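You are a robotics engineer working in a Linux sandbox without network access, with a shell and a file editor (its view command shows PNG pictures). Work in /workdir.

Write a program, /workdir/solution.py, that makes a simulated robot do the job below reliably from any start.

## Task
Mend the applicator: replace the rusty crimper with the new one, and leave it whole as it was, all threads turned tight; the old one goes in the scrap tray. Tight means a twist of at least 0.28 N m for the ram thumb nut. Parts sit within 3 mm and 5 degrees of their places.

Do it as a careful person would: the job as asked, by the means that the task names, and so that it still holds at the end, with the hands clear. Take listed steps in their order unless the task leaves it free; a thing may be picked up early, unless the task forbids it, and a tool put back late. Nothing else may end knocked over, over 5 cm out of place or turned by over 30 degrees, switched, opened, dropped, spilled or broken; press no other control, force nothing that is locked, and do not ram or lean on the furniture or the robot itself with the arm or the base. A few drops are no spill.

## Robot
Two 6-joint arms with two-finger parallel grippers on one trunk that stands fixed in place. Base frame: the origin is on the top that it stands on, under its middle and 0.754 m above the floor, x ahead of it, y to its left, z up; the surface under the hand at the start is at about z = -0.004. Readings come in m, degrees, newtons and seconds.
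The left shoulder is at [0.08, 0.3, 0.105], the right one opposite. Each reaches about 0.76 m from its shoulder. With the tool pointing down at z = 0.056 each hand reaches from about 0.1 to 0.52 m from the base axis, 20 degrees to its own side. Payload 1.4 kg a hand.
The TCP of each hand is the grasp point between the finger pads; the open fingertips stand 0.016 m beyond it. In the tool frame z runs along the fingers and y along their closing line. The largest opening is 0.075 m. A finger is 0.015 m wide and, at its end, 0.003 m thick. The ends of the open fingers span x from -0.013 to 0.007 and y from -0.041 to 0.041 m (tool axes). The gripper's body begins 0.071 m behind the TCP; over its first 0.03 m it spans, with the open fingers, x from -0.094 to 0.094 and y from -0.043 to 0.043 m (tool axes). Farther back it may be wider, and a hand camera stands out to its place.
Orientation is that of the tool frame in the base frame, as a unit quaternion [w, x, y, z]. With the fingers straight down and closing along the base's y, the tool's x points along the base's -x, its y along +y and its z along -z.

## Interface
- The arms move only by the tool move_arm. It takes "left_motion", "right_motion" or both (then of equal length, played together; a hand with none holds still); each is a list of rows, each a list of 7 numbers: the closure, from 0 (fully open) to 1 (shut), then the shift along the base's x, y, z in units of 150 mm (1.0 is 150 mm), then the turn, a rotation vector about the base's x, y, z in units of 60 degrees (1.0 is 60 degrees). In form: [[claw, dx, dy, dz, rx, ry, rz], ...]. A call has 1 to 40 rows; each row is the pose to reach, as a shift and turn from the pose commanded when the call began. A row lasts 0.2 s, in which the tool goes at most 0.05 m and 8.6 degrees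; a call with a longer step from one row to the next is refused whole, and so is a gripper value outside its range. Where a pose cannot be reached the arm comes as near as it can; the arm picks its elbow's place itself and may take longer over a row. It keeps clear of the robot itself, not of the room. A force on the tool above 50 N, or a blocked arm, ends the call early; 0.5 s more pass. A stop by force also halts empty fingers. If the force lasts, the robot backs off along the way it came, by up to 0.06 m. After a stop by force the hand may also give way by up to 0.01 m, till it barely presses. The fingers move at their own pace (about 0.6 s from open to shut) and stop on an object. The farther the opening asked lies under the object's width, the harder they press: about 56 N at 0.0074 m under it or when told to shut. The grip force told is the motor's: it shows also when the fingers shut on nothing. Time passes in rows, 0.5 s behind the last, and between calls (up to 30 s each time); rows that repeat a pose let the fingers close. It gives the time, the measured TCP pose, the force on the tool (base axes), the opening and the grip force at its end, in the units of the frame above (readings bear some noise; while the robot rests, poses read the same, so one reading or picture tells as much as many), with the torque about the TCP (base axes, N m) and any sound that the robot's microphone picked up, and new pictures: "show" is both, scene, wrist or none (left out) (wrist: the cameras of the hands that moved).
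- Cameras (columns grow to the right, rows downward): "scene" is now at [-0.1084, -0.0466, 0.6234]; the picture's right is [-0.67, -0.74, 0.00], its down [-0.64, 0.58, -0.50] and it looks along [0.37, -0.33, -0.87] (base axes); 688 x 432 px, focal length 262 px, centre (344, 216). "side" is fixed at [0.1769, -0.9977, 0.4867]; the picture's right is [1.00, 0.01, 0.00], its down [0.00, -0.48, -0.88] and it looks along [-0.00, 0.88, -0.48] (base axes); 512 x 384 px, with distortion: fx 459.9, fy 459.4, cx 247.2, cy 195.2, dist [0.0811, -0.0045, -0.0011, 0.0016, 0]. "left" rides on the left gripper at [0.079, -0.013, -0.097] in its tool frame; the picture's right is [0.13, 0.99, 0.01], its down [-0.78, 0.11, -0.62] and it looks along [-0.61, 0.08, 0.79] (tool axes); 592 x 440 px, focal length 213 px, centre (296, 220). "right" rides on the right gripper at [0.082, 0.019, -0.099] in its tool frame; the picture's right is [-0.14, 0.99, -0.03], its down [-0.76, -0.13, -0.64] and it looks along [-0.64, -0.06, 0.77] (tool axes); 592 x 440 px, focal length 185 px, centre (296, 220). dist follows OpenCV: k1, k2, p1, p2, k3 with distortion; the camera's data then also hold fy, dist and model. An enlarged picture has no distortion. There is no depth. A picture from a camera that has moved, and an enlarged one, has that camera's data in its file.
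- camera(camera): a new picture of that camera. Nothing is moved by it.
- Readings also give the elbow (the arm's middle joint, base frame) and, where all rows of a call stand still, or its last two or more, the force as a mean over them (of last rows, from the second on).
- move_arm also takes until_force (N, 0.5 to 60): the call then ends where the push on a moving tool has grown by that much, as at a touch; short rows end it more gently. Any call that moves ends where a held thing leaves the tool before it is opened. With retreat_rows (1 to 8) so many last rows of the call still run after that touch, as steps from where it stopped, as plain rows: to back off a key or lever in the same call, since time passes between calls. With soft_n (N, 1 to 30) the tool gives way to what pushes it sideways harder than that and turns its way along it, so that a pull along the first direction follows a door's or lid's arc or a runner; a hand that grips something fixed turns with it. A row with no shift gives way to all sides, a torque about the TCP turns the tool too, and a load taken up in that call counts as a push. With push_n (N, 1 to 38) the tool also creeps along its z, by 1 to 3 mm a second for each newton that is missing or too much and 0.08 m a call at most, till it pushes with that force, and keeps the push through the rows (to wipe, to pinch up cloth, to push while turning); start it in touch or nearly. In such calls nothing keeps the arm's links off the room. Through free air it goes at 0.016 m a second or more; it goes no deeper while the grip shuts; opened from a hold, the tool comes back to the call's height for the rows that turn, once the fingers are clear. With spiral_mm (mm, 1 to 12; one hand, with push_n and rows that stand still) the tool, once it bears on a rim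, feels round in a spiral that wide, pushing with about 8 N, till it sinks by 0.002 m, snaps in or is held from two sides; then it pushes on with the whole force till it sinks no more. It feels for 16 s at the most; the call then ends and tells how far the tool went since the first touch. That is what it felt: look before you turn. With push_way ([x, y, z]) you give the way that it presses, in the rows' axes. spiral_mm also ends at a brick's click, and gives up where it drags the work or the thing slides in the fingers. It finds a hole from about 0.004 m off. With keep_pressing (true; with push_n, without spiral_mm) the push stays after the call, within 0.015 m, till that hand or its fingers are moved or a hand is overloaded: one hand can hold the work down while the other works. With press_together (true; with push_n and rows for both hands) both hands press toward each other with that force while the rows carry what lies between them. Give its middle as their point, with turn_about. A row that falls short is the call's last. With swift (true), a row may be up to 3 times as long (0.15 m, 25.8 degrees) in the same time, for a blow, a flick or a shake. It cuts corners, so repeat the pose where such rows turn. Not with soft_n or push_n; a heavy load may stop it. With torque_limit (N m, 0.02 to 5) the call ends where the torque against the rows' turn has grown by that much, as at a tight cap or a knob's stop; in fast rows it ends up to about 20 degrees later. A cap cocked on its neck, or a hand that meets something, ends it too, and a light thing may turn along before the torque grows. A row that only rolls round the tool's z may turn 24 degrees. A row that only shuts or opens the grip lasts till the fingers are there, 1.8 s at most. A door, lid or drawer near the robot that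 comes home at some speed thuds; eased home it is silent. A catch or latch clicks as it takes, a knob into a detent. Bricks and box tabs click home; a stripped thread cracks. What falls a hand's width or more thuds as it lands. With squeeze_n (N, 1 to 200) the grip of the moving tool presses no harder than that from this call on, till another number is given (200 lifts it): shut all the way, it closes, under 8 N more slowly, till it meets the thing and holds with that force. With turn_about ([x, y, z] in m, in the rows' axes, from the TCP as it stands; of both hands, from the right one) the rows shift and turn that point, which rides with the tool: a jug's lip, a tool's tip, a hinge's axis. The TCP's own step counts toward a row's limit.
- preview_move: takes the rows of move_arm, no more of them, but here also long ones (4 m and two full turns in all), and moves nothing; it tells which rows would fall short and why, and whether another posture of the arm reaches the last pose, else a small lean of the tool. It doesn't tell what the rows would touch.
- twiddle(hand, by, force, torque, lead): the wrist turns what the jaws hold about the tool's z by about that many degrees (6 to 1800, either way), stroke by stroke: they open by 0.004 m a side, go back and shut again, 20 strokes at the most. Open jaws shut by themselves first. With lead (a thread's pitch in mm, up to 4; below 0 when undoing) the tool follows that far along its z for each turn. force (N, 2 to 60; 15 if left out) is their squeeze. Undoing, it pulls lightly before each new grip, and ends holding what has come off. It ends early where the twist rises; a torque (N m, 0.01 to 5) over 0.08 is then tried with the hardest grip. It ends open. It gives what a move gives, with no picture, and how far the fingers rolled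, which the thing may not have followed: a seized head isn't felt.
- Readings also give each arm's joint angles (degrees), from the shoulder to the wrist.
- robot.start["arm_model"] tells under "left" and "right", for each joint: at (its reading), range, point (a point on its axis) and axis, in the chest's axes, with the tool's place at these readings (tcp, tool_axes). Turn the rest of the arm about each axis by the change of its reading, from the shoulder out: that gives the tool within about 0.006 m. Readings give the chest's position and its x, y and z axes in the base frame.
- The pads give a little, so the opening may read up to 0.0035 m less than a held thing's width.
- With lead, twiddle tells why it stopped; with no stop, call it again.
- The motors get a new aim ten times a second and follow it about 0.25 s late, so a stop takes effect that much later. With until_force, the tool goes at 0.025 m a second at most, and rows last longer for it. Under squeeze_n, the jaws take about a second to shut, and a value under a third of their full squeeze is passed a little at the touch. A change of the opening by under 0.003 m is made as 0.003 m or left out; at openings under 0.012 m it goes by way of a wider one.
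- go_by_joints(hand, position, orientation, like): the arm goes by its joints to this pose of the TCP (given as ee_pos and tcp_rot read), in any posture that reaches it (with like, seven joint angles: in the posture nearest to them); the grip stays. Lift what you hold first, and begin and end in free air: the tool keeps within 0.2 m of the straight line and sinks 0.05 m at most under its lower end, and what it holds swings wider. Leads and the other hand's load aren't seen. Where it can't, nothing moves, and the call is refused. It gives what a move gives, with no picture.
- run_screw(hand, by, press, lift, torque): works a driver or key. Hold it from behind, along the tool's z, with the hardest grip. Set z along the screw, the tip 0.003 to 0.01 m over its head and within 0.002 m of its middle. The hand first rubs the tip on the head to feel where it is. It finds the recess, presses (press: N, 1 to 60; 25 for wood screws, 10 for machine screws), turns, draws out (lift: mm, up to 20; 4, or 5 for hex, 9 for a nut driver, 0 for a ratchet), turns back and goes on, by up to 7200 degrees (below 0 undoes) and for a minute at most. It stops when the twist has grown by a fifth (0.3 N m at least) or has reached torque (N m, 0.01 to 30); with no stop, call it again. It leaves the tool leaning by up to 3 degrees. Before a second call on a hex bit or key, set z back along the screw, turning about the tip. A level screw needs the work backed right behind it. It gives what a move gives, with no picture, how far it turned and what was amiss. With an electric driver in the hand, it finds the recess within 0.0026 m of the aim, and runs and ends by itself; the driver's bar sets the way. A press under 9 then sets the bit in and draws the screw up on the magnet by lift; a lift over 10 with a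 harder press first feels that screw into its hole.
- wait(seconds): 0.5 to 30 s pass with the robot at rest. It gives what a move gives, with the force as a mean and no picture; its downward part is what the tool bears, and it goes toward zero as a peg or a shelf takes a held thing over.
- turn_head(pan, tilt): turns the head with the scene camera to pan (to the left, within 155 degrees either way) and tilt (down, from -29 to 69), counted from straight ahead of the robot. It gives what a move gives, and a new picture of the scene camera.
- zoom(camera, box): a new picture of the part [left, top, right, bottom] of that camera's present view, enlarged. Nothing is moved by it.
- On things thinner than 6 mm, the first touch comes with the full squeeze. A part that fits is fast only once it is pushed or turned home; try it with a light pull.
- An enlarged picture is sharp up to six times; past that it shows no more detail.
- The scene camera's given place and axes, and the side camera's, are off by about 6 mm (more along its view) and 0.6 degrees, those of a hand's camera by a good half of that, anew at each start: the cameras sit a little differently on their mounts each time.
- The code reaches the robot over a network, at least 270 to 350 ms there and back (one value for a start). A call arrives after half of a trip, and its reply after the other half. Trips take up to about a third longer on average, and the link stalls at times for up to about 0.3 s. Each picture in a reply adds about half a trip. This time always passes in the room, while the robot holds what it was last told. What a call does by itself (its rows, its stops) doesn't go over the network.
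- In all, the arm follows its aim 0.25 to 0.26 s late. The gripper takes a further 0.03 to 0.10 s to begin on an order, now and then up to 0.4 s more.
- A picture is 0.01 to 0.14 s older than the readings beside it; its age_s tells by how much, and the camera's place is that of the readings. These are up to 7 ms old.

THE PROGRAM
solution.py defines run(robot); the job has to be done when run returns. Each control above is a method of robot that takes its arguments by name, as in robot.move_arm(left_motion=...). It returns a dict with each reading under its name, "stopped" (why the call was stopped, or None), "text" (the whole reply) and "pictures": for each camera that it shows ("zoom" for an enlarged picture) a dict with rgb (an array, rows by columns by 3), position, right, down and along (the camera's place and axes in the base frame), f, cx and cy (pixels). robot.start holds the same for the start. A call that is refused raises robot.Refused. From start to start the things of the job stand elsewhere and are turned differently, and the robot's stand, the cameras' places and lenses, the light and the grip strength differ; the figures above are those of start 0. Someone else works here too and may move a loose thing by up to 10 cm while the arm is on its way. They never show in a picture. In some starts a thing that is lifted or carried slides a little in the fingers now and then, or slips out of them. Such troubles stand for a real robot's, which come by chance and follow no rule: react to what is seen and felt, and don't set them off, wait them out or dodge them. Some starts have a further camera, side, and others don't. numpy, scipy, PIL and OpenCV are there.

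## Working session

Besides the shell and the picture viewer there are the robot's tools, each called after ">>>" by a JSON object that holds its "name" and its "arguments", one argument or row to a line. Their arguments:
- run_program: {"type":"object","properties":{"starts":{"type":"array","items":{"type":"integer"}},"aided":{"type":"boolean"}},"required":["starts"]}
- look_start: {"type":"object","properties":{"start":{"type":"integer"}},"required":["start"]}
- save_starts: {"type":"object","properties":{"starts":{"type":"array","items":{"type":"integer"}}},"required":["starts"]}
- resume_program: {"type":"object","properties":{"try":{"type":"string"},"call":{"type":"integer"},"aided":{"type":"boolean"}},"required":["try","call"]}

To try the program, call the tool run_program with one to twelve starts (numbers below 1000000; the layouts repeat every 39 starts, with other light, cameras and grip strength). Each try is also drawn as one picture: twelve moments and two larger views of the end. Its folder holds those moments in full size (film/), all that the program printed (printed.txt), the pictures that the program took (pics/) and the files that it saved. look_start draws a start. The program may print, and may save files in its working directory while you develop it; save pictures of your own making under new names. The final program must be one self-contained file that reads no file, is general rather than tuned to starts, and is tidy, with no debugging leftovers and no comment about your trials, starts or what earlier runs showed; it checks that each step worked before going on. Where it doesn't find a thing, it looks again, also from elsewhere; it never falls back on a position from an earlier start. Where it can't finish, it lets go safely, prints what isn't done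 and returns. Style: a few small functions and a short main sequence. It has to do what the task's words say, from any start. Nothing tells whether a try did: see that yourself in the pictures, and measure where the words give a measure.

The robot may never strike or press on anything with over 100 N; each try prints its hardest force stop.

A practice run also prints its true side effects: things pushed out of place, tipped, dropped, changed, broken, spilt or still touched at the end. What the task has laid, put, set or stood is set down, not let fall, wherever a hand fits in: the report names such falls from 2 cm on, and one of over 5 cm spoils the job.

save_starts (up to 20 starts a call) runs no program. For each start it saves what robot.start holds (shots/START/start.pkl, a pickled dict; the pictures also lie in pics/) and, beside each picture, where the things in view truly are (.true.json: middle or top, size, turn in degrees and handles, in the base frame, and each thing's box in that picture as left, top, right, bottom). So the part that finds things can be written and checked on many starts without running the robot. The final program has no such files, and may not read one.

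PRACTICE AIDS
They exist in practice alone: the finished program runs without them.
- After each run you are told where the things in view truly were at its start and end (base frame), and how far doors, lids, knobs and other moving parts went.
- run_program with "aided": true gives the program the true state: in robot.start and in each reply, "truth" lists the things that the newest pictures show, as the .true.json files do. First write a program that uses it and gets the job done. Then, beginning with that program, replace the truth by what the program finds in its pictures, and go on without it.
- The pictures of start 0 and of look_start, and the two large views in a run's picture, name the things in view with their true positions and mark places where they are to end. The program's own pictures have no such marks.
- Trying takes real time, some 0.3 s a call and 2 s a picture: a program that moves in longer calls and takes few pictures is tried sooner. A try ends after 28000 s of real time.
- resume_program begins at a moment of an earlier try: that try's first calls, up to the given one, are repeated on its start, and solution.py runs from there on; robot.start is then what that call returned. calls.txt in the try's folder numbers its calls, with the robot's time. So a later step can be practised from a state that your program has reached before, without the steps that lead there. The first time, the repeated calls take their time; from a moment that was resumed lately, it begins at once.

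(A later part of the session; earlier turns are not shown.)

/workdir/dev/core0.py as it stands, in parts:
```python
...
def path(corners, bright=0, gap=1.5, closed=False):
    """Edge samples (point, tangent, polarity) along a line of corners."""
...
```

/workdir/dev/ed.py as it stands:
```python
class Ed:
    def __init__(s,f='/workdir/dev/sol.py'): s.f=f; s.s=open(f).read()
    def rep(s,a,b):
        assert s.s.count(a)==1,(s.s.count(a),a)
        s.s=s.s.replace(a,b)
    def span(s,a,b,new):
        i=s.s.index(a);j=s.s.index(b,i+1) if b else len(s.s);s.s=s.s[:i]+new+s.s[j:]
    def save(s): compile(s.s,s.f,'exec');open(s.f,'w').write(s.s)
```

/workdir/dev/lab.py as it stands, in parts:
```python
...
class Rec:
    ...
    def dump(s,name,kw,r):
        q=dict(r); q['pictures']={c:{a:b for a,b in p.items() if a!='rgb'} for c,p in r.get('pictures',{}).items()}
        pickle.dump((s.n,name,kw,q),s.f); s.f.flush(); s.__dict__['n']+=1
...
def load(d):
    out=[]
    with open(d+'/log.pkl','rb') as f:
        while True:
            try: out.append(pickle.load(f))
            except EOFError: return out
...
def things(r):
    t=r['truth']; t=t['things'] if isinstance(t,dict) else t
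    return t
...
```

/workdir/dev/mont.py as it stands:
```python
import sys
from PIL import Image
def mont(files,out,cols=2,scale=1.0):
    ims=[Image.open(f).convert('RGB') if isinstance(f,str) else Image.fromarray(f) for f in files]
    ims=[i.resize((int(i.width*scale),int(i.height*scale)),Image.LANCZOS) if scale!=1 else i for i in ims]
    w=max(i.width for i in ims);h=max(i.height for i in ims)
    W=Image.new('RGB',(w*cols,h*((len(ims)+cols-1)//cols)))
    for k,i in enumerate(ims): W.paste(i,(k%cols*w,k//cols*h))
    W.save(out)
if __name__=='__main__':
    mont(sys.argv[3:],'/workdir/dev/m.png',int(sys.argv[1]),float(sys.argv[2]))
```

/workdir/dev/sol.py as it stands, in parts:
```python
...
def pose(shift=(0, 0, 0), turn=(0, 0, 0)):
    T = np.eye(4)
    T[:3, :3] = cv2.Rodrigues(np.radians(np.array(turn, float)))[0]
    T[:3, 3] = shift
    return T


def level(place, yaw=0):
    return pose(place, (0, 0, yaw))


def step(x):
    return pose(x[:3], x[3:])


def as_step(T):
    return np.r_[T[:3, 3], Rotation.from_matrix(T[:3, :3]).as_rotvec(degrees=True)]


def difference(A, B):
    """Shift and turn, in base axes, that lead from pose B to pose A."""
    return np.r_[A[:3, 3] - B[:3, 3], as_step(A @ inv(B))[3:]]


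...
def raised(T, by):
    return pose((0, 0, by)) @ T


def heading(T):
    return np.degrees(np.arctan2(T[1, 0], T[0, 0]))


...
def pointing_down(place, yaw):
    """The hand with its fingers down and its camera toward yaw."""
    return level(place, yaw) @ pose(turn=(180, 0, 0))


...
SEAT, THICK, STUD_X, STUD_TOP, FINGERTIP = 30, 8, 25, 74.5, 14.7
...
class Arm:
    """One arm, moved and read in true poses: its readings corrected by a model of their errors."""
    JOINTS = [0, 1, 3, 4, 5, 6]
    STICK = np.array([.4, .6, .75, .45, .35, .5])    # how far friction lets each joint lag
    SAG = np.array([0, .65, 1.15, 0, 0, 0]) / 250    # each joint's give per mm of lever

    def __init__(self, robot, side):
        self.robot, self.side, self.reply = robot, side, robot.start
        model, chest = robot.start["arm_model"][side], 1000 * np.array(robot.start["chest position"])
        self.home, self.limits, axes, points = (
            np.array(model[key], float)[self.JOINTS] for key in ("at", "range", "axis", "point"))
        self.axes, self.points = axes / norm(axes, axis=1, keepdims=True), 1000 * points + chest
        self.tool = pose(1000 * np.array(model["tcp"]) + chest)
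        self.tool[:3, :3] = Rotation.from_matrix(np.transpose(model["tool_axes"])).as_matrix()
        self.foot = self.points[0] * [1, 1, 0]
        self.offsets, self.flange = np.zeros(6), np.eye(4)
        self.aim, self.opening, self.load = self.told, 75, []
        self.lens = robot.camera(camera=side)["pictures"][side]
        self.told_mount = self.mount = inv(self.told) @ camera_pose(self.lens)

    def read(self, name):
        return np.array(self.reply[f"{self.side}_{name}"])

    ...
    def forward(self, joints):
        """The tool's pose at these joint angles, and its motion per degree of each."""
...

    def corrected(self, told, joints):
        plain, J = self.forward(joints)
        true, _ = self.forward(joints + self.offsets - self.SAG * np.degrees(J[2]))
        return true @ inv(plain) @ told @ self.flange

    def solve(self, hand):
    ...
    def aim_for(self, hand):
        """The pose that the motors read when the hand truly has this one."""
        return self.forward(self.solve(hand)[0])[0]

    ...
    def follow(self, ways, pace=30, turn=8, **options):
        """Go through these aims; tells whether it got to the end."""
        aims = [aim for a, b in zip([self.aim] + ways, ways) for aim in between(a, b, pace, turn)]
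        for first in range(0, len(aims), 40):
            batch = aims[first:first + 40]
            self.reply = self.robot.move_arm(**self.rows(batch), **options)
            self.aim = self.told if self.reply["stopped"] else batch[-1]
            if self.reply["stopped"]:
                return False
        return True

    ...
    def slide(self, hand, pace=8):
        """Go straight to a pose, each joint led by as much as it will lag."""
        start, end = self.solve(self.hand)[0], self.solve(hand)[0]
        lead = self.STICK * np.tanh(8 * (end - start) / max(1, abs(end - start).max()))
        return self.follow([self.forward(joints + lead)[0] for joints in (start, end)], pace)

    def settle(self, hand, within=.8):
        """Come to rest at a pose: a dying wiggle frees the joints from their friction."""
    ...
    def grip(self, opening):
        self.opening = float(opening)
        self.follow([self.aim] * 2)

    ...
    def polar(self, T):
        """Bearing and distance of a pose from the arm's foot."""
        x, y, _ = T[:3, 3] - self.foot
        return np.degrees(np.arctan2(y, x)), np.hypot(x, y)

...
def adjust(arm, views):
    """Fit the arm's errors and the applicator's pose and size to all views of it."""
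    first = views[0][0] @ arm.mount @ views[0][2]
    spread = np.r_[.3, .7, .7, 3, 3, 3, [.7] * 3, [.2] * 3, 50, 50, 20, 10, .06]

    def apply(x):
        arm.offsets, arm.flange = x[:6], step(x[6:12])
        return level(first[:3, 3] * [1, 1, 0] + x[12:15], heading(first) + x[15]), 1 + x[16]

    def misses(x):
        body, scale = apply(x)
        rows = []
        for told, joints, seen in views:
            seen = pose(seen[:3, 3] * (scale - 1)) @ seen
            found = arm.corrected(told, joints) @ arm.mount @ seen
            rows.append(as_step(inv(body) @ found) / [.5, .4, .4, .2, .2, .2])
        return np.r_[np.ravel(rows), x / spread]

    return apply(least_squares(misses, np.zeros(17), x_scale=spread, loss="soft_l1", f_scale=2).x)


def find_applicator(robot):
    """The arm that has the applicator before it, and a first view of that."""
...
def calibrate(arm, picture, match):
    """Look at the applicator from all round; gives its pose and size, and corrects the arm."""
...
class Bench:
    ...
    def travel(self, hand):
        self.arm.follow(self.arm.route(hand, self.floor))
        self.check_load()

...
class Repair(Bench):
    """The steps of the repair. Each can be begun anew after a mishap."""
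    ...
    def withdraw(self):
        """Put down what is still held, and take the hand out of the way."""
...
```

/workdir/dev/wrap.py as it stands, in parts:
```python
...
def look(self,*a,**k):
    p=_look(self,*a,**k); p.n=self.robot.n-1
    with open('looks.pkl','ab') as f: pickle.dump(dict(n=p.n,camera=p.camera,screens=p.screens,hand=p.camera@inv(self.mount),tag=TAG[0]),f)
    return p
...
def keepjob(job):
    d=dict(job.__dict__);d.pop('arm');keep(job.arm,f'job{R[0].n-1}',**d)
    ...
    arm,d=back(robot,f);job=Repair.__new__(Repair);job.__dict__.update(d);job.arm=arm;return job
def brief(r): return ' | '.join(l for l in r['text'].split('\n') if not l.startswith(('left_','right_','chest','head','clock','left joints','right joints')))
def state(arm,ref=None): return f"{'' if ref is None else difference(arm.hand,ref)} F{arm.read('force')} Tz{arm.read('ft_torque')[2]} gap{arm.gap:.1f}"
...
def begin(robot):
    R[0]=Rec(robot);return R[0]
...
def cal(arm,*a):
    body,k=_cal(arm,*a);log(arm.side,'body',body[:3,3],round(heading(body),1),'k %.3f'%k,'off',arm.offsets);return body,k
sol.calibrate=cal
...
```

```bash
cd /workdir && awk '$1>=495' runs/016_start1/trace.txt | grep -v follow | cut -c1-120 | awk 'NR<=26 || /turn/ && ($3<0.6)' | head -50; echo; awk '$1>=28 && $1<=60' runs/016_start1/trace.txt | grep turn | cut -c1-120| head -3; echo START0; grep -E "turn|stopped|rise_of thumb" runs/016_start0/trace.txt | awk '$1>=340 && ($2!="turn" || $3<0.5)' | cut -c1-110 | grep -v follow | head -40; python - <<'E'
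import sys; sys.path.insert(0,'/workdir/dev')
from off import *
for s in (0,1,2,17):
    L=load(f'/workdir/runs/016_start{s}');print(s,max(r.get(k,0) for _,_,_,r in L for k in('left_grip_force','right_grip_force')))
E
```

```text
 501     turn  0.52 [ 1.9  1.9  0.1  1.5  0.1 -1.1] F[2.1 0.6 1.6] Tz-0.1 gap24.0
 508     turn  0.52 [ 0.7  0.7  0.1  0.4  0.1 -1.2] F[ 3.8 -1.   2.3] Tz-0.03 gap24.0
 509     slide  [ -0.6   0.9 -10.4   0.4   0.6   0.1] F[ -7.3  -1.  -13.7] Tz0.06 gap24.2
 510     slide  [ 0.1 -0.2  0.1  0.2  0.4 -0.3] F[ 2.8 -3.1  2.2] Tz0.07 gap24.0
 516     turn  0.52 [ 0.4  0.  -0.6  0.6  0.2 -1.1] F[1.8 0.6 0.8] Tz-0.08 gap24.4
 517     slide  [ -1.3   0.3 -10.6   0.3   0.4  -0.2] F[ -3.8  -0.1 -12.6] Tz0.0 gap24.4
 518     slide  [ 0.1 -0.  -0.1 -0.2  0.   0. ] F[ 1.7 -1.5  1.3] Tz0.03 gap24.4
 523     turn  0.52 [ 0.8  0.5 -0.7  0.9  0.2 -1.4] F[ 1.5  0.5 -0.3] Tz-0.06 gap24.2
 524     slide  [ -1.2   0.9 -10.3   0.1   0.2  -0.2] F[ -5.    0.8 -13.5] Tz-0.06 gap24.2
 525     slide  [ 0.1 -0.  -0.2 -0.1 -0.1 -0.2] F[-0.4  0.5  3.4] Tz0.04 gap24.2
 530     turn  0.53 [ 0.3  0.1 -0.5  0.2  0.2 -0.9] F[ 3.7 -2.7  2.1] Tz-0.02 gap23.8
 531     slide  [ -1.2   0.7 -10.3   0.1   0.2   0. ] F[ -2.5  -0.6 -14.9] Tz-0.02 gap23.8
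 532     slide  [ 0.1 -0.1 -0.2 -0.1  0.1 -0.1] F[-0.4  1.2  0.4] Tz0.04 gap23.8
 537     turn  0.52 [ 0.9  0.5 -0.3  0.6  0.2 -1. ] F[ 1.  -1.2  1.2] Tz-0.08 gap24.2
 538     slide  [ -1.4   0.7 -10.5   0.1   0.5  -0.1] F[ -4.5  -0.7 -12.8] Tz0.03 gap24.2
 539     slide  [-0.7 -0.8 -0.1  0.1 -0.1 -0. ] F[2.4 0.3 1.9] Tz-0.04 gap24.2
 544     turn  0.52 [ 0.9  0.7 -0.8  0.7  0.3 -1.2] F[ 0.3 -0.3 -0.3] Tz-0.08 gap24.4
 545     slide  [ -1.4   0.3 -10.7   0.2   0.3  -0.2] F[ -4.5   0.5 -12.4] Tz-0.06 gap24.4
 546     slide  [ 0.1 -0.  -0.5  0.2 -0.  -0.2] F[-1.7  1.5  1.2] Tz0.0 gap24.4
 551     turn  0.53 [ 1.4  1.6 -0.3  0.6  0.2 -0.7] F[ 2.6 -2.4  0.5] Tz-0.1 gap24.0
 552     slide  [ -1.3   0.9 -10.2   0.2   0.3  -0.1] F[ -2.7  -1.6 -15. ] Tz-0.06 gap24.0
 553     slide  [-0.1 -0.1  0.   0.1  0.1  0.3] F[0.8 0.2 1.4] Tz-0.06 gap24.0
 561     turn  0.53 [ 0.8 -0.2 -1.   0.9  0.5 -0.9] F[ 3.3 -0.4  0.3] Tz-0.11 gap24.2
 562     slide  [ -1.8   0.2 -10.4   0.3   0.3   0. ] F[ -4.7   0.7 -12.9] Tz-0.06 gap24.2
 563     slide  [-0.3 -0.1 -0.2  0.4  0.4  0. ] F[-1.2  2.1 -0.1] Tz0.05 gap24.2
 570     turn  0.53 [ 1.1  0.4 -0.8  0.9  0.2 -0.3] F[ 1.9 -0.3  1. ] Tz-0.04 gap24.4
 582     turn  0.25 [-0.2  0.3  3.1  0.3  0.8  1.1] F[-0.4 -1.2  1.2] Tz0.04 gap24.4
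 626     turn  0.27 [  0.6  -0.8  -0.1   0.3   0.6 134.5] F[0.6 0.  0.5] Tz-0.08 gap23.8
 631     turn  0.04 [ 0.3  0.   0.2 -0.1 -0.  30.2] F[ 0.2  0.5 -0.1] Tz0.04 gap24.0
 663     turn  0.25 [ 0.5 -0.4  2.3 -0.2  0.6  1.3] F[ 2.9 -0.6  3. ] Tz0.06 gap24.4
 706     turn  0.54 [ -1.7 -20.2   0.1  -4.9   3.3  35.8] F[-0.6  0.3  0.2] Tz0.01 gap0.0
 712     turn  0.00 [ 0.5  0.2 -1.2  0.1  0.3 45.7] F[-0.4  0.7  1.1] Tz0.08 gap24.2

  42     turn  0.64 [ 0.1 -0.3 -0.5  0.4  0.8 -1.2] F[ 0.2  0.2 -0.2] Tz-0.09 gap24.2
  47     turn  0.64 [-0.1  0.4 -0.5  0.5  0.4 -0.6] F[0.3 0.9 0.9] Tz-0.08 gap24.0
  53     turn  0.64 [ 0.3  0.8 -1.4  0.4  0.4 -0.5] F[-1.2 -0.3 -0.4] Tz-0.08 gap24.4
START0
 375     turn  0.01 [-0.7 -1.6  4.2 -0.  -0.1 85.5] F[ 0.   0.2 -0.5] Tz-0.01 gap24.3
 381     turn  0.05 [-0.2 -0.8  0.1 -0.2 -0.  27.6] F[-0.2 -0.2  0.5] Tz-0.01 gap24.0
 385   rise_of thumb nut 6.4 0.28 0.84 0.82 0.81
 394     turn  0.39 [ 0.8  0.2  0.3  0.6  0.1 -0.9] F[2.3 0.1 2.2] Tz-0.02 gap24.3
 399     turn  0.39 [ 0.7  0.1  0.6  0.4  0.4 -0.7] F[ 1.7 -1.1  0.6] Tz-0.03 gap24.3
 404     turn  0.39 [ 0.4  0.1  0.2  0.7  0.4 -1. ] F[ 2.1 -0.1  0. ] Tz-0.06 gap23.8
 409     turn  0.39 [ 0.3 -0.2  0.1  0.6  0.6 -0.8] F[-0.9  0.1  0.5] Tz-0.03 gap24.3
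 414     turn  0.39 [ 0.7 -0.2  0.3  0.7  0.6 -0.9] F[3.7 0.7 1. ] Tz-0.04 gap24.3
 419     turn  0.39 [ 0.9  0.6  1.2  0.7  0.5 -0.7] F[ 3.4 -1.2  0.9] Tz-0.01 gap24.0
 429     turn  0.25 [ 0.1 -0.   3.  -0.1  0.2  1.1] F[ 0.4 -2.6  2.3] Tz0.06 gap24.0
 434     turn  0.04 [   0.1   -0.1    0.8    0.     0.3 -144.8] F[ 0.4 -0.3  0.1] Tz-0.03 gap24.3
 439     turn  0.12 [-0.1  0.3  0.4 -0.2 -0.4  1.4] F[-2.2 -0.1  0.2] Tz0.1 gap24.0
 455     turn  0.04 [  -0.2    0.4    0.     0.1    0.2 -145.4] F[-0.5  0.1 -0.4] Tz-0.01 gap24.3
 462     turn  0.12 [ 0.1 -0.2  1.  -0.2 -0.1  1.7] F[0.3 2.1 1.7] Tz0.02 gap24.3
 468     turn  0.09 [   0.1    0.3    1.1   -0.3   -0.3 -161.3] F[0.1 0.  0.5] Tz-0.03 gap24.0
 473     turn  0.12 [-0.  -0.4  0.5 -0.4 -0.2  1.4] F[ 1.4 -2.   2.3] Tz0.05 gap24.0
 489     turn  0.08 [   0.     0.1    0.4    0.2   -0.  -160.3] F[-0.1  1.5  0.5] Tz0.03 gap24.3
 494     turn  0.12 [-0.4 -0.5 -0.5 -0.5 -0.   1.8] F[-1.1 -1.4 -1. ] Tz0.08 gap24.3
 508   rise_of thumb nut 0.1 0.86 0.85 0.15 0.07
 518     turn  0.25 [-0.4 -0.3 -0.2 -0.   0.7 -1.6] F[3.4 3.4 0.4] Tz-0.1 gap24.3
 523     turn  0.25 [ 0.1  0.1  0.4 -0.1  0.3 -1.3] F[ 0.8 -0.1  0.8] Tz-0.04 gap24.3
 529     turn  0.25 [ 0.4 -0.3  0.7  0.3  0.4 -1.5] F[ 0.1  3.5 -0.1] Tz-0.07 gap24.3
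 534     turn  0.25 [ 1.1  0.4  0.5  0.1  0.2 -1.7] F[0.  1.9 0.5] Tz-0.04 gap24.0
 541     turn  0.25 [ 0.3 -0.3 -0.   0.2  0.4 -1.5] F[1.4 1.  0.3] Tz-0.07 gap23.8
 546     turn  0.25 [ 0.2 -0.2  0.1  0.2  0.4 -1.6] F[-0.7  2.9 -0.2] Tz-0.1 gap23.8
 552     turn  0.25 [ 0.6  0.3  0.4  0.2  0.1 -1.5] F[3.1 2.3 1.5] Tz-0.1 gap24.0
 557     turn  0.25 [ 0.3  0.2  0.3  0.   0.4 -1.5] F[-0.2  1.   0.2] Tz-0.08 gap24.0
 562     turn  0.25 [ 0.7 -0.   0.   0.   0.5 -1.5] F[1.3 2.1 0.3] Tz-0.08 gap24.0
 569     turn  0.25 [ 0.7  0.3  0.4  0.   0.3 -1.3] F[ 0.7  0.9 -0.5] Tz-0.05 gap24.3
 576     turn  0.25 [ 0.  -0.6  0.6  0.   0.3 -1.1] F[2.2 0.5 0.3] Tz-0.05 gap24.3
 583     turn  0.24 [ 0.4 -0.2 -0.2  0.2  0.4 -1.8] F[2.4 2.  1.5] Tz-0.06 gap24.3
 590     turn  0.24 [ 1.   0.4  0.5  0.   0.3 -1.8] F[-1.   1.5  0.5] Tz-0.09 gap24.3
 597     turn  0.25 [ 0.1 -0.6  0.2  0.1  0.5 -1.5] F[-1.6  6.3 -0.3] Tz-0.11 gap24.6
 604     turn  0.25 [ 0.2 -0.2 -0.4  0.   0.3 -1.5] F[ 1.9  1.6 -0.8] Tz-0.09 gap24.6
 611     turn  0.24 [ 0.6 -0.3  0.8  0.   0.3 -1.8] F[5.3 3.3 1.6] Tz-0.09 gap24.6
 619     turn  0.25 [ 0.2 -0.3 -0.5  0.   0.4 -1.6] F[2.3 1.  0.3] Tz-0.02 gap24.6
 626     turn  0.25 [ 0.4 -0.2 -0.1  0.1  0.5 -1.7] F[-0.8  3.6 -0.1] Tz-0.09 gap24.6
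 633     turn  0.25 [ 0.2 -0.1  0.7  0.   0.5 -1.6] F[2.9 0.5 1.5] Tz-0.04 gap24.3
 640     turn  0.25 [ 0.8  0.3 -0.3  0.1  0.5 -1.3] F[ 4.1  2.  -0.8] Tz-0.09 gap24.3
 647     turn  0.25 [-0.2 -0.1  0.3  0.   0.4 -1.6] F[-0.3  0.7 -0.5] Tz-0.08 gap24.3
0 56.9
1 56.8
2 52.9
17 54.5
```

```bash
cd /workdir/dev
python - <<'E'
from ed import Ed
e=Ed()
e.rep('''    SAG = np.array([0, .65, 1.15, 0, 0, 0]) / 250    # each joint's give per mm of lever
''','')
e.rep('''        self.offsets, self.flange = np.zeros(6), np.eye(4)
''','''        self.set_errors(np.zeros(16))
''')
e.rep('''    def corrected(self, told, joints):
        plain, J = self.forward(joints)
        true, _ = self.forward(joints + self.offsets - self.SAG * np.degrees(J[2]))
        return true @ inv(plain) @ told @ self.flange
''','''    def set_errors(self, x):
        """The joints' zeros, the hand's seat, the foot's tilt, and how shoulder and elbow sag with the lever."""
        self.offsets, self.flange = x[:6], step(x[6:12])
        self.stand = pose(self.foot, (*x[12:14], 0)) @ pose(-self.foot)
        self.sag = np.r_[0, x[14:16] + [.25, .45], 0, 0, 0] / 250

    def corrected(self, told, joints):
        plain, J = self.forward(joints)
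        true, _ = self.forward(joints + self.offsets - self.sag * np.degrees(J[2]))
        return self.stand @ true @ inv(plain) @ told @ self.flange
''')
e.rep('''[.2] * 3, 50, 50, 20, 10, .06]''','''[.2] * 3, 1.5, 1.5, .3, .3, 50, 50, 20, 10, .06]''')
e.rep('''        arm.offsets, arm.flange = x[:6], step(x[6:12])
        return level(first[:3, 3] * [1, 1, 0] + x[12:15], heading(first) + x[15]), 1 + x[16]
''','''        arm.set_errors(x[:16])
        return level(first[:3, 3] * [1, 1, 0] + x[16:19], heading(first) + x[19]), 1 + x[20]
''')
e.rep("least_squares(misses, np.zeros(17),","least_squares(misses, 0 * spread,")
e.rep('''            self.aim = self.told if self.reply["stopped"] else batch[-1]
            if self.reply["stopped"]:
                return False
''','''            self.aim = batch[-1]
            short = "out of reach" in self.reply["text"] and norm(difference(self.told, self.aim)) > 4
            if short or self.reply["stopped"]:
                self.aim = self.told
                return False
''')
e.save()
w=Ed('/workdir/dev/wrap.py');w.rep("'left joints','right joints')","'left joints','right joints','stops so far')");w.rep("'off',arm.offsets)","'off',arm.offsets,'stand',as_step(arm.stand)[3:5],'sag',arm.sag[1:3]*2500)");w.save()
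E
cat > /workdir/solution.py <<'E'
import sys; sys.path.insert(0,'/workdir/dev')
import wrap
from wrap import *
def run(robot):
    robot=begin(robot)
    arm,p,m=find_applicator(robot);job=Repair(arm,*sol.calibrate(arm,p,m));keepjob(job)
    D=[]
    def yaw(nut):
        c=[t for t in things(arm.reply) if 'nut' in t['name']]
        c=sorted(c,key=lambda t:t['centre'][1])
        return c[0 if nut is job.nuts[0] else -1]['yaw']
    def test(nut,sign,x,tips,n,lim):
        seat=job.body@nut.home
        def H(a): return pointing_down(seat[:3,3]+[0,0,tips+FINGERTIP],arm.polar(seat)[0]+180+a)@pose((-x,0,0))
        a0=-sign*45
        job.travel(raised(H(a0),28));arm.grip(40);arm.look();arm.settle(raised(H(a0),20),2);arm.settle(H(a0),1);arm.grip(0)
        y0=yaw(nut);rec=[]
        for i in range(1,n+1):
            h=H(a0+sign*3*i);ok=arm.follow([arm.aim_for(h)],turn=1.6)
            rec.append([3*i,(yaw(nut)-y0+180)%360-180,arm.read('ft_torque')[2],arm.gap,*as_step(inv(h)@arm.hand),y0-heading(h)])
            if not ok or abs(rec[-1][2])>lim: break
        D.append((sign,x,tips,np.array(rec),arm.read('grip_force'),job.scale));pickle.dump(D,open('tq.pkl','wb'))
        arm.grip(45);arm.slide(raised(arm.hand,28),12)
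    test(job.nuts[0],1,-3,6,12,2)
    test(job.nuts[1],-1,-3,6,24,.9)
    test(job.nuts[1],-1,0,6,24,.95)
    job.withdraw()
E
```

```text
(no output)
```

>>> {"name": "run_program", "arguments": {
  "starts": [1,42,43,45,47,49],
  "aided": true
}}

```text
start 1: the program ran to its end; ended at 187 s after 113 calls; force stops 0; side effects: ar nut1 was turned back after it was tightened; picture: runs/018_start1/film.png
truly, at the start (base frame, m): crimper middle [0.331, -0.053, 0.012], turned 66.0 degrees; blue spacer middle [0.253, 0.201, 0.039], turned -96.0 degrees; outer punch middle [0.252, 0.187, 0.047], turned -96.0 degrees; clamp plate middle [0.253, 0.201, 0.055], turned -96.0 degrees; ram thumb nut middle [0.255, 0.227, 0.068], turned -73.0 degrees; ram thumb nut middle [0.25, 0.175, 0.067], turned -96.0 degrees; rusty crimper middle [0.251, 0.184, 0.031], turned -96.0 degrees; scrap tray top [0.266, 0.465, 0.0], turned -135.0 degrees; leaflet middle [0.54, 0.169, 0.125], turned -98.0 degrees; dowels bin middle [0.59, -0.302, 0.06], turned -95.0 degrees; scrap tray middle [0.266, 0.465, 0.011], turned -135.0 degrees; anvils bin middle [0.575, -0.463, 0.06], turned -95.0 degrees; crimper rest middle [0.33, -0.061, 0.002], turned -120.0 degrees; spacers bin middle [0.606, -0.141, 0.06], turned -96.0 degrees; guides bin middle [0.666, 0.468, 0.06], turned -96.0 degrees
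truly, at the end (base frame, m): crimper middle [0.331, -0.053, 0.012], turned 66.0 degrees; blue spacer middle [0.253, 0.201, 0.039], turned -96.0 degrees; outer punch middle [0.251, 0.187, 0.047], turned -96.0 degrees; clamp plate middle [0.253, 0.201, 0.055], turned -96.0 degrees; ram thumb nut middle [0.255, 0.227, 0.068], turned 147.0 degrees; ram thumb nut middle [0.25, 0.175, 0.067], turned -60.0 degrees; rusty crimper middle [0.251, 0.184, 0.031], turned -96.0 degrees; scrap tray top [0.266, 0.465, 0.0], turned -135.0 degrees; scrap tray middle [0.266, 0.465, 0.011], turned -135.0 degrees; dowels bin middle [0.59, -0.302, 0.06], turned -95.0 degrees; anvils bin middle [0.575, -0.463, 0.06], turned -95.0 degrees; crimper rest middle [0.33, -0.061, 0.002], turned -120.0 degrees; spacers bin middle [0.606, -0.141, 0.06], turned -96.0 degrees; leaflet middle [0.54, 0.169, 0.125], turned -98.0 degrees; guides bin middle [0.666, 0.468, 0.06], turned -96.0 degrees

start 42: the program ran to its end; ended at 178 s after 111 calls; force stops 0; side effects: ar nut1 was turned back after it was tightened; picture: runs/018_start42/film.png
truly, at the start (base frame, m): crimper middle [0.344, -0.505, 0.017], turned -63.0 degrees; blue spacer middle [0.292, -0.285, 0.042], turned -86.0 degrees; outer punch middle [0.293, -0.299, 0.05], turned -86.0 degrees; clamp plate middle [0.292, -0.285, 0.058], turned -86.0 degrees; ram thumb nut middle [0.29, -0.259, 0.072], turned -145.0 degrees; ram thumb nut middle [0.293, -0.31, 0.07], turned -86.0 degrees; rusty crimper middle [0.293, -0.302, 0.034], turned -86.0 degrees; scrap tray top [0.183, -0.058, 0.003], turned -61.0 degrees; leaflet middle [0.537, -0.275, 0.128], turned -88.0 degrees; crimper rest middle [0.342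, -0.501, 0.006], turned -63.0 degrees; shims bin middle [0.636, 0.369, 0.064], turned -86.0 degrees; pawls bin middle [0.646, 0.207, 0.064], turned -87.0 degrees; scrap tray middle [0.183, -0.058, 0.012], turned -61.0 degrees; guides bin middle [0.657, 0.045, 0.064], turned -87.0 degrees; spacers bin middle [0.695, -0.565, 0.064], turned -87.0 degrees
truly, at the end (base frame, m): crimper middle [0.344, -0.505, 0.017], turned -63.0 degrees; blue spacer middle [0.292, -0.285, 0.042], turned -86.0 degrees; outer punch middle [0.293, -0.299, 0.05], turned -86.0 degrees; clamp plate middle [0.292, -0.285, 0.058], turned -86.0 degrees; ram thumb nut middle [0.29, -0.259, 0.071], turned 77.0 degrees; ram thumb nut middle [0.293, -0.31, 0.07], turned -54.0 degrees; rusty crimper middle [0.293, -0.302, 0.034], turned -86.0 degrees; scrap tray top [0.183, -0.058, 0.003], turned -61.0 degrees; scrap tray middle [0.183, -0.058, 0.012], turned -61.0 degrees; shims bin middle [0.636, 0.369, 0.064], turned -86.0 degrees; pawls bin middle [0.646, 0.207, 0.064], turned -87.0 degrees; leaflet middle [0.537, -0.275, 0.128], turned -88.0 degrees; guides bin middle [0.657, 0.045, 0.064], turned -87.0 degrees; crimper rest middle [0.342, -0.501, 0.006], turned -63.0 degrees

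start 43: the program ran to its end; ended at 158 s after 92 calls; force stops 0; side effects: ar nut1 was turned back after it was tightened; picture: runs/018_start43/film.png
truly, at the start (base frame, m): crimper middle [0.211, 0.119, 0.013], turned 73.0 degrees; blue spacer middle [0.264, 0.347, 0.042], turned -91.0 degrees; outer punch middle [0.264, 0.332, 0.051], turned -91.0 degrees; clamp plate middle [0.264, 0.347, 0.059], turned -91.0 degrees; ram thumb nut middle [0.265, 0.373, 0.071], turned -91.0 degrees; ram thumb nut middle [0.264, 0.32, 0.072], turned 29.0 degrees; rusty crimper middle [0.264, 0.328, 0.034], turned -91.0 degrees; scrap tray top [0.185, 0.623, 0.001], turned -84.0 degrees; leaflet middle [0.533, 0.344, 0.139], turned -91.0 degrees; anvils bin middle [0.641, -0.287, 0.057], turned -90.0 degrees; crimper rest middle [0.201, 0.135, 0.003], turned -89.0 degrees; dowels bin middle [0.644, -0.125, 0.057], turned -90.0 degrees; spacers bin middle [0.646, 0.037, 0.057], turned -91.0 degrees; scrap tray middle [0.185, 0.623, 0.01], turned -84.0 degrees; guides bin middle [0.653, 0.649, 0.057], turned -91.0 degrees
truly, at the end (base frame, m): crimper middle [0.211, 0.119, 0.013], turned 73.0 degrees; blue spacer middle [0.264, 0.347, 0.042], turned -91.0 degrees; outer punch middle [0.264, 0.332, 0.051], turned -91.0 degrees; clamp plate middle [0.264, 0.347, 0.059], turned -91.0 degrees; ram thumb nut middle [0.265, 0.373, 0.071], turned -144.0 degrees; ram thumb nut middle [0.264, 0.32, 0.072], turned 65.0 degrees; rusty crimper middle [0.264, 0.328, 0.033], turned -91.0 degrees; scrap tray top [0.185, 0.623, 0.001], turned -84.0 degrees; scrap tray middle [0.185, 0.623, 0.01], turned -84.0 degrees; anvils bin middle [0.641, -0.287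, 0.057], turned -90.0 degrees; dowels bin middle [0.644, -0.125, 0.057], turned -90.0 degrees; crimper rest middle [0.201, 0.135, 0.003], turned -89.0 degrees; leaflet middle [0.533, 0.344, 0.139], turned -91.0 degrees; spacers bin middle [0.646, 0.037, 0.057], turned -91.0 degrees

start 45: the program ran to its end; ended at 178 s after 112 calls; force stops 0; side effects: ar nut1 was turned back after it was tightened; picture: runs/018_start45/film.png
truly, at the start (base frame, m): crimper middle [0.28, -0.534, 0.017], turned -97.0 degrees; blue spacer middle [0.271, -0.322, 0.043], turned -88.0 degrees; outer punch middle [0.272, -0.336, 0.051], turned -88.0 degrees; clamp plate middle [0.271, -0.322, 0.059], turned -88.0 degrees; ram thumb nut middle [0.27, -0.296, 0.073], turned -69.0 degrees; ram thumb nut middle [0.273, -0.348, 0.072], turned 106.0 degrees; rusty crimper middle [0.272, -0.34, 0.034], turned -88.0 degrees; scrap tray top [0.216, -0.086, 0.003], turned -134.0 degrees; leaflet middle [0.54, -0.31, 0.139], turned -88.0 degrees; shims bin middle [0.629, 0.325, 0.061], turned -88.0 degrees; crimper rest middle [0.281, -0.53, 0.006], turned -97.0 degrees; pawls bin middle [0.636, 0.163, 0.061], turned -88.0 degrees; scrap tray middle [0.216, -0.086, 0.014], turned -134.0 degrees; guides bin middle [0.643, 0.001, 0.061], turned -88.0 degrees; washers bin middle [0.615, 0.634, 0.061], turned -87.0 degrees; spacers bin middle [0.669, -0.611, 0.061], turned -88.0 degrees
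truly, at the end (base frame, m): crimper middle [0.28, -0.534, 0.017], turned -97.0 degrees; blue spacer middle [0.271, -0.322, 0.043], turned -88.0 degrees; outer punch middle [0.272, -0.336, 0.051], turned -88.0 degrees; clamp plate middle [0.271, -0.322, 0.059], turned -88.0 degrees; ram thumb nut middle [0.27, -0.296, 0.073], turned 151.0 degrees; ram thumb nut middle [0.273, -0.348, 0.073], turned 141.0 degrees; rusty crimper middle [0.272, -0.34, 0.034], turned -88.0 degrees; scrap tray top [0.216, -0.086, 0.003], turned -134.0 degrees; scrap tray middle [0.216, -0.086, 0.014], turned -134.0 degrees; shims bin middle [0.629, 0.325, 0.061], turned -88.0 degrees; pawls bin middle [0.636, 0.163, 0.061], turned -88.0 degrees; leaflet middle [0.54, -0.31, 0.139], turned -88.0 degrees; crimper rest middle [0.281, -0.53, 0.006], turned -97.0 degrees; guides bin middle [0.643, 0.001, 0.061], turned -88.0 degrees; washers bin middle [0.615, 0.634, 0.061], turned -87.0 degrees

start 47: the program ran to its end; ended at 189 s after 111 calls; force stops 0; side effects: ar nut1 was turned back after it was tightened; picture: runs/018_start47/film.png
truly, at the start (base frame, m): crimper middle [0.227, 0.108, 0.009], turned -103.0 degrees; blue spacer middle [0.306, 0.231, 0.035], turned -97.0 degrees; outer punch middle [0.304, 0.217, 0.043], turned -97.0 degrees; clamp plate middle [0.306, 0.231, 0.051], turned -97.0 degrees; ram thumb nut middle [0.309, 0.256, 0.065], turned -171.0 degrees; ram thumb nut middle [0.303, 0.206, 0.063], turned -97.0 degrees; rusty crimper middle [0.304, 0.214, 0.027], turned -97.0 degrees; scrap tray top [0.268, 0.519, -0.004], turned -96.0 degrees; leaflet middle [0.558, 0.201, 0.124], turned -94.0 degrees; dowels bin middle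 [0.632, -0.279, 0.057], turned -96.0 degrees; crimper rest middle [0.213, 0.136, -0.002], turned -85.0 degrees; anvils bin middle [0.613, -0.44, 0.057], turned -96.0 degrees; scrap tray middle [0.268, 0.519, 0.007], turned -96.0 degrees; spacers bin middle [0.651, -0.119, 0.057], turned -98.0 degrees; guides bin middle [0.725, 0.489, 0.057], turned -97.0 degrees
truly, at the end (base frame, m): crimper middle [0.227, 0.108, 0.009], turned -103.0 degrees; blue spacer middle [0.306, 0.231, 0.035], turned -97.0 degrees; outer punch middle [0.304, 0.217, 0.043], turned -97.0 degrees; clamp plate middle [0.306, 0.231, 0.051], turned -97.0 degrees; ram thumb nut middle [0.309, 0.256, 0.064], turned 49.0 degrees; ram thumb nut middle [0.303, 0.206, 0.063], turned -63.0 degrees; rusty crimper middle [0.304, 0.214, 0.027], turned -97.0 degrees; scrap tray top [0.268, 0.519, -0.004], turned -96.0 degrees; scrap tray middle [0.268, 0.519, 0.007], turned -96.0 degrees; dowels bin middle [0.632, -0.279, 0.057], turned -96.0 degrees; anvils bin middle [0.613, -0.44, 0.057], turned -96.0 degrees; crimper rest middle [0.213, 0.136, -0.002], turned -85.0 degrees; spacers bin middle [0.651, -0.119, 0.057], turned -98.0 degrees; leaflet middle [0.558, 0.201, 0.124], turned -94.0 degrees

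start 49: the program ran to its end; ended at 180 s after 112 calls; force stops 0; side effects: ar nut1 was turned back after it was tightened; picture: runs/018_start49/film.png
truly, at the start (base frame, m): crimper middle [0.363, 0.136, 0.016], turned -54.0 degrees; blue spacer middle [0.267, 0.295, 0.04], turned -91.0 degrees; outer punch middle [0.267, 0.281, 0.048], turned -91.0 degrees; clamp plate middle [0.267, 0.295, 0.056], turned -91.0 degrees; ram thumb nut middle [0.268, 0.32, 0.068], turned 147.0 degrees; ram thumb nut middle [0.267, 0.27, 0.068], turned 141.0 degrees; rusty crimper middle [0.267, 0.278, 0.032], turned -91.0 degrees; scrap tray top [0.21, 0.503, 0.002], turned -75.0 degrees; leaflet middle [0.536, 0.29, 0.137], turned -91.0 degrees; crimper rest middle [0.361, 0.139, 0.005], turned -54.0 degrees; anvils bin middle [0.641, -0.342, 0.056], turned -90.0 degrees; dowels bin middle [0.644, -0.18, 0.056], turned -91.0 degrees; scrap tray middle [0.21, 0.503, 0.011], turned -75.0 degrees; spacers bin middle [0.647, -0.018, 0.056], turned -92.0 degrees; guides bin middle [0.657, 0.594, 0.056], turned -92.0 degrees
truly, at the end (base frame, m): crimper middle [0.363, 0.136, 0.016], turned -54.0 degrees; blue spacer middle [0.267, 0.295, 0.04], turned -91.0 degrees; outer punch middle [0.267, 0.281, 0.048], turned -91.0 degrees; clamp plate middle [0.267, 0.295, 0.056], turned -91.0 degrees; ram thumb nut middle [0.268, 0.32, 0.067], turned 6.0 degrees; ram thumb nut middle [0.267, 0.27, 0.069], turned 176.0 degrees; rusty crimper middle [0.267, 0.278, 0.032], turned -91.0 degrees; scrap tray top [0.21, 0.503, 0.002], turned -75.0 degrees; scrap tray middle [0.21, 0.503, 0.011], turned -75.0 degrees; anvils bin middle [0.641, -0.342, 0.056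], turned -90.0 degrees; dowels bin middle [0.644, -0.18, 0.056], turned -91.0 degrees; leaflet middle [0.536, 0.29, 0.137], turned -91.0 degrees; crimper rest middle [0.361, 0.139, 0.005], turned -54.0 degrees; spacers bin middle [0.647, -0.018, 0.056], turned -92.0 degrees
```

```bash
cd /workdir && python - <<'E'
import pickle,glob,numpy as np
np.set_printoptions(precision=2,suppress=True,linewidth=220)
for f in sorted(glob.glob('runs/018_*/tq.pkl')):
    print(f,open(f[:-6]+'trace.txt').readline()[:150].strip())
    for sign,x,tips,r,g,k in pickle.load(open(f,'rb')):
        if abs(r[:,2]).max()>.15:
            print(' ',sign,x,'grip',g,'k %.2f'%k,'yaw',r[:,1].astype(int),'\n      Tz',r[:,2],'\n      lag',r[:,9].round(1),'dx',r[-1,4:7])
E
```

```text
runs/018_start1/tq.pkl 26 left body [249.  198.2  -3.8] -96.1 k 1.035 off [-0.   0.5  0.7 -1.  -1.7  0.5] stand [-0.2 -1.7] sag [2.5 3.1]
  1 -3 grip 55.3 k 1.03 yaw [ 1  5  7 11 14 17 20 23 26 29 32 35] 
      Tz [-0.09 -0.11 -0.16 -0.06 -0.12 -0.1  -0.07 -0.06 -0.07 -0.07 -0.06 -0.05] 
      lag [1.8 1.7 2.  1.5 1.5 1.4 1.3 1.  1.2 1.2 1.2 1.2] dx [0.54 0.7  0.14]
runs/018_start42/tq.pkl 26 right body [ 283.5 -281.9   -0.2] -86.1 k 1.028 off [ 0.   0.3  0.3  1.2 -0.7  1.3] stand [-0.1 -0.9] sag [1.7 1.4]
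runs/018_start43/tq.pkl 26 left body [247.8 351.5  -1.7] -89.9 k 1.076 off [0.  0.  0.8 2.3 2.4 0.7] stand [-0.2 -1. ] sag [1.3 3.2]
  -1 -3 grip 52.3 k 1.08 yaw [  0  -3  -6  -9 -11 -14 -17 -20 -22 -25 -28 -30 -33 -35 -38 -40 -43 -45 -46 -47] 
      Tz [0.08 0.15 0.28 0.25 0.27 0.36 0.3  0.41 0.42 0.48 0.62 0.53 0.6  0.68 0.71 0.78 0.8  0.86 0.89 0.92] 
      lag [-2.2 -2.6 -2.8 -3.  -3.4 -3.7 -3.5 -3.7 -4.3 -4.3 -4.5 -5.  -5.3 -6.1 -6.4 -6.3 -6.8 -7.3 -6.6 -6.9] dx [-1.26 -1.12  0.01]
  -1 0 grip 52.0 k 1.08 yaw [ 0  0 -1 -1 -2 -2 -2 -3 -4] 
      Tz [0.3  0.49 0.58 0.66 0.45 0.53 0.72 0.88 0.96] 
      lag [-2.5 -5.  -5.4 -5.4 -4.3 -4.8 -6.4 -7.2 -8. ] dx [-0.4  -0.94  0.27]
runs/018_start45/tq.pkl 26 right body [ 256.1 -315.3    0.3] -86.7 k 1.033 off [ 0.   0.3  0.7  2.4 -1.6  4.5] stand [-0.4 -1.1] sag [1.6 2. ]
runs/018_start47/tq.pkl 26 left body [300.2 230.6  -8. ] -96.9 k 1.029 off [-0.   0.1  0.6 -0.  -0.9 -0.5] stand [-0.2 -1.1] sag [2.3 3.3]
runs/018_start49/tq.pkl 26 left body [259.5 299.1  -1.2] -90.3 k 0.997 off [-0.   0.3  0.8  0.2  0.9 -2.8] stand [-0.3 -1.5] sag [1.7 2.7]
```

```bash
cd /workdir && python - <<'E'
s=open('/workdir/solution.py').read()
i=s.index("    test(job.nuts[0],1")
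s=s[:i]+'''    arm.look();app=heading(job.body)
    nut=min(job.nuts,key=lambda n:(yaw(n)-app+3)%360)
    for _ in range(4):
        test(nut,-1,-3,6,16,.22,10)
        if abs(D[-1][3][-1,2])>.22: break
    for x,tips in ((-3,6),(-3,3),(-6,3),(0,3),(0,6),(-3,6)):
        test(nut,-1,x,tips,16,.9,3)
        if abs(D[-1][3][-1,2])>.9 and (x,tips)==(-3,6): break
    job.withdraw()
'''
s=s.replace("n,lim):","n,lim,st):").replace("a0=-sign*45","a0=-sign*st*n/2").replace("sign*3*i","sign*st*i").replace("turn=1.6)","turn=st/1.9)").replace("[3*i,","[st*i,")
open('/workdir/solution.py','w').write(s)
E
```

```text
(no output)
```

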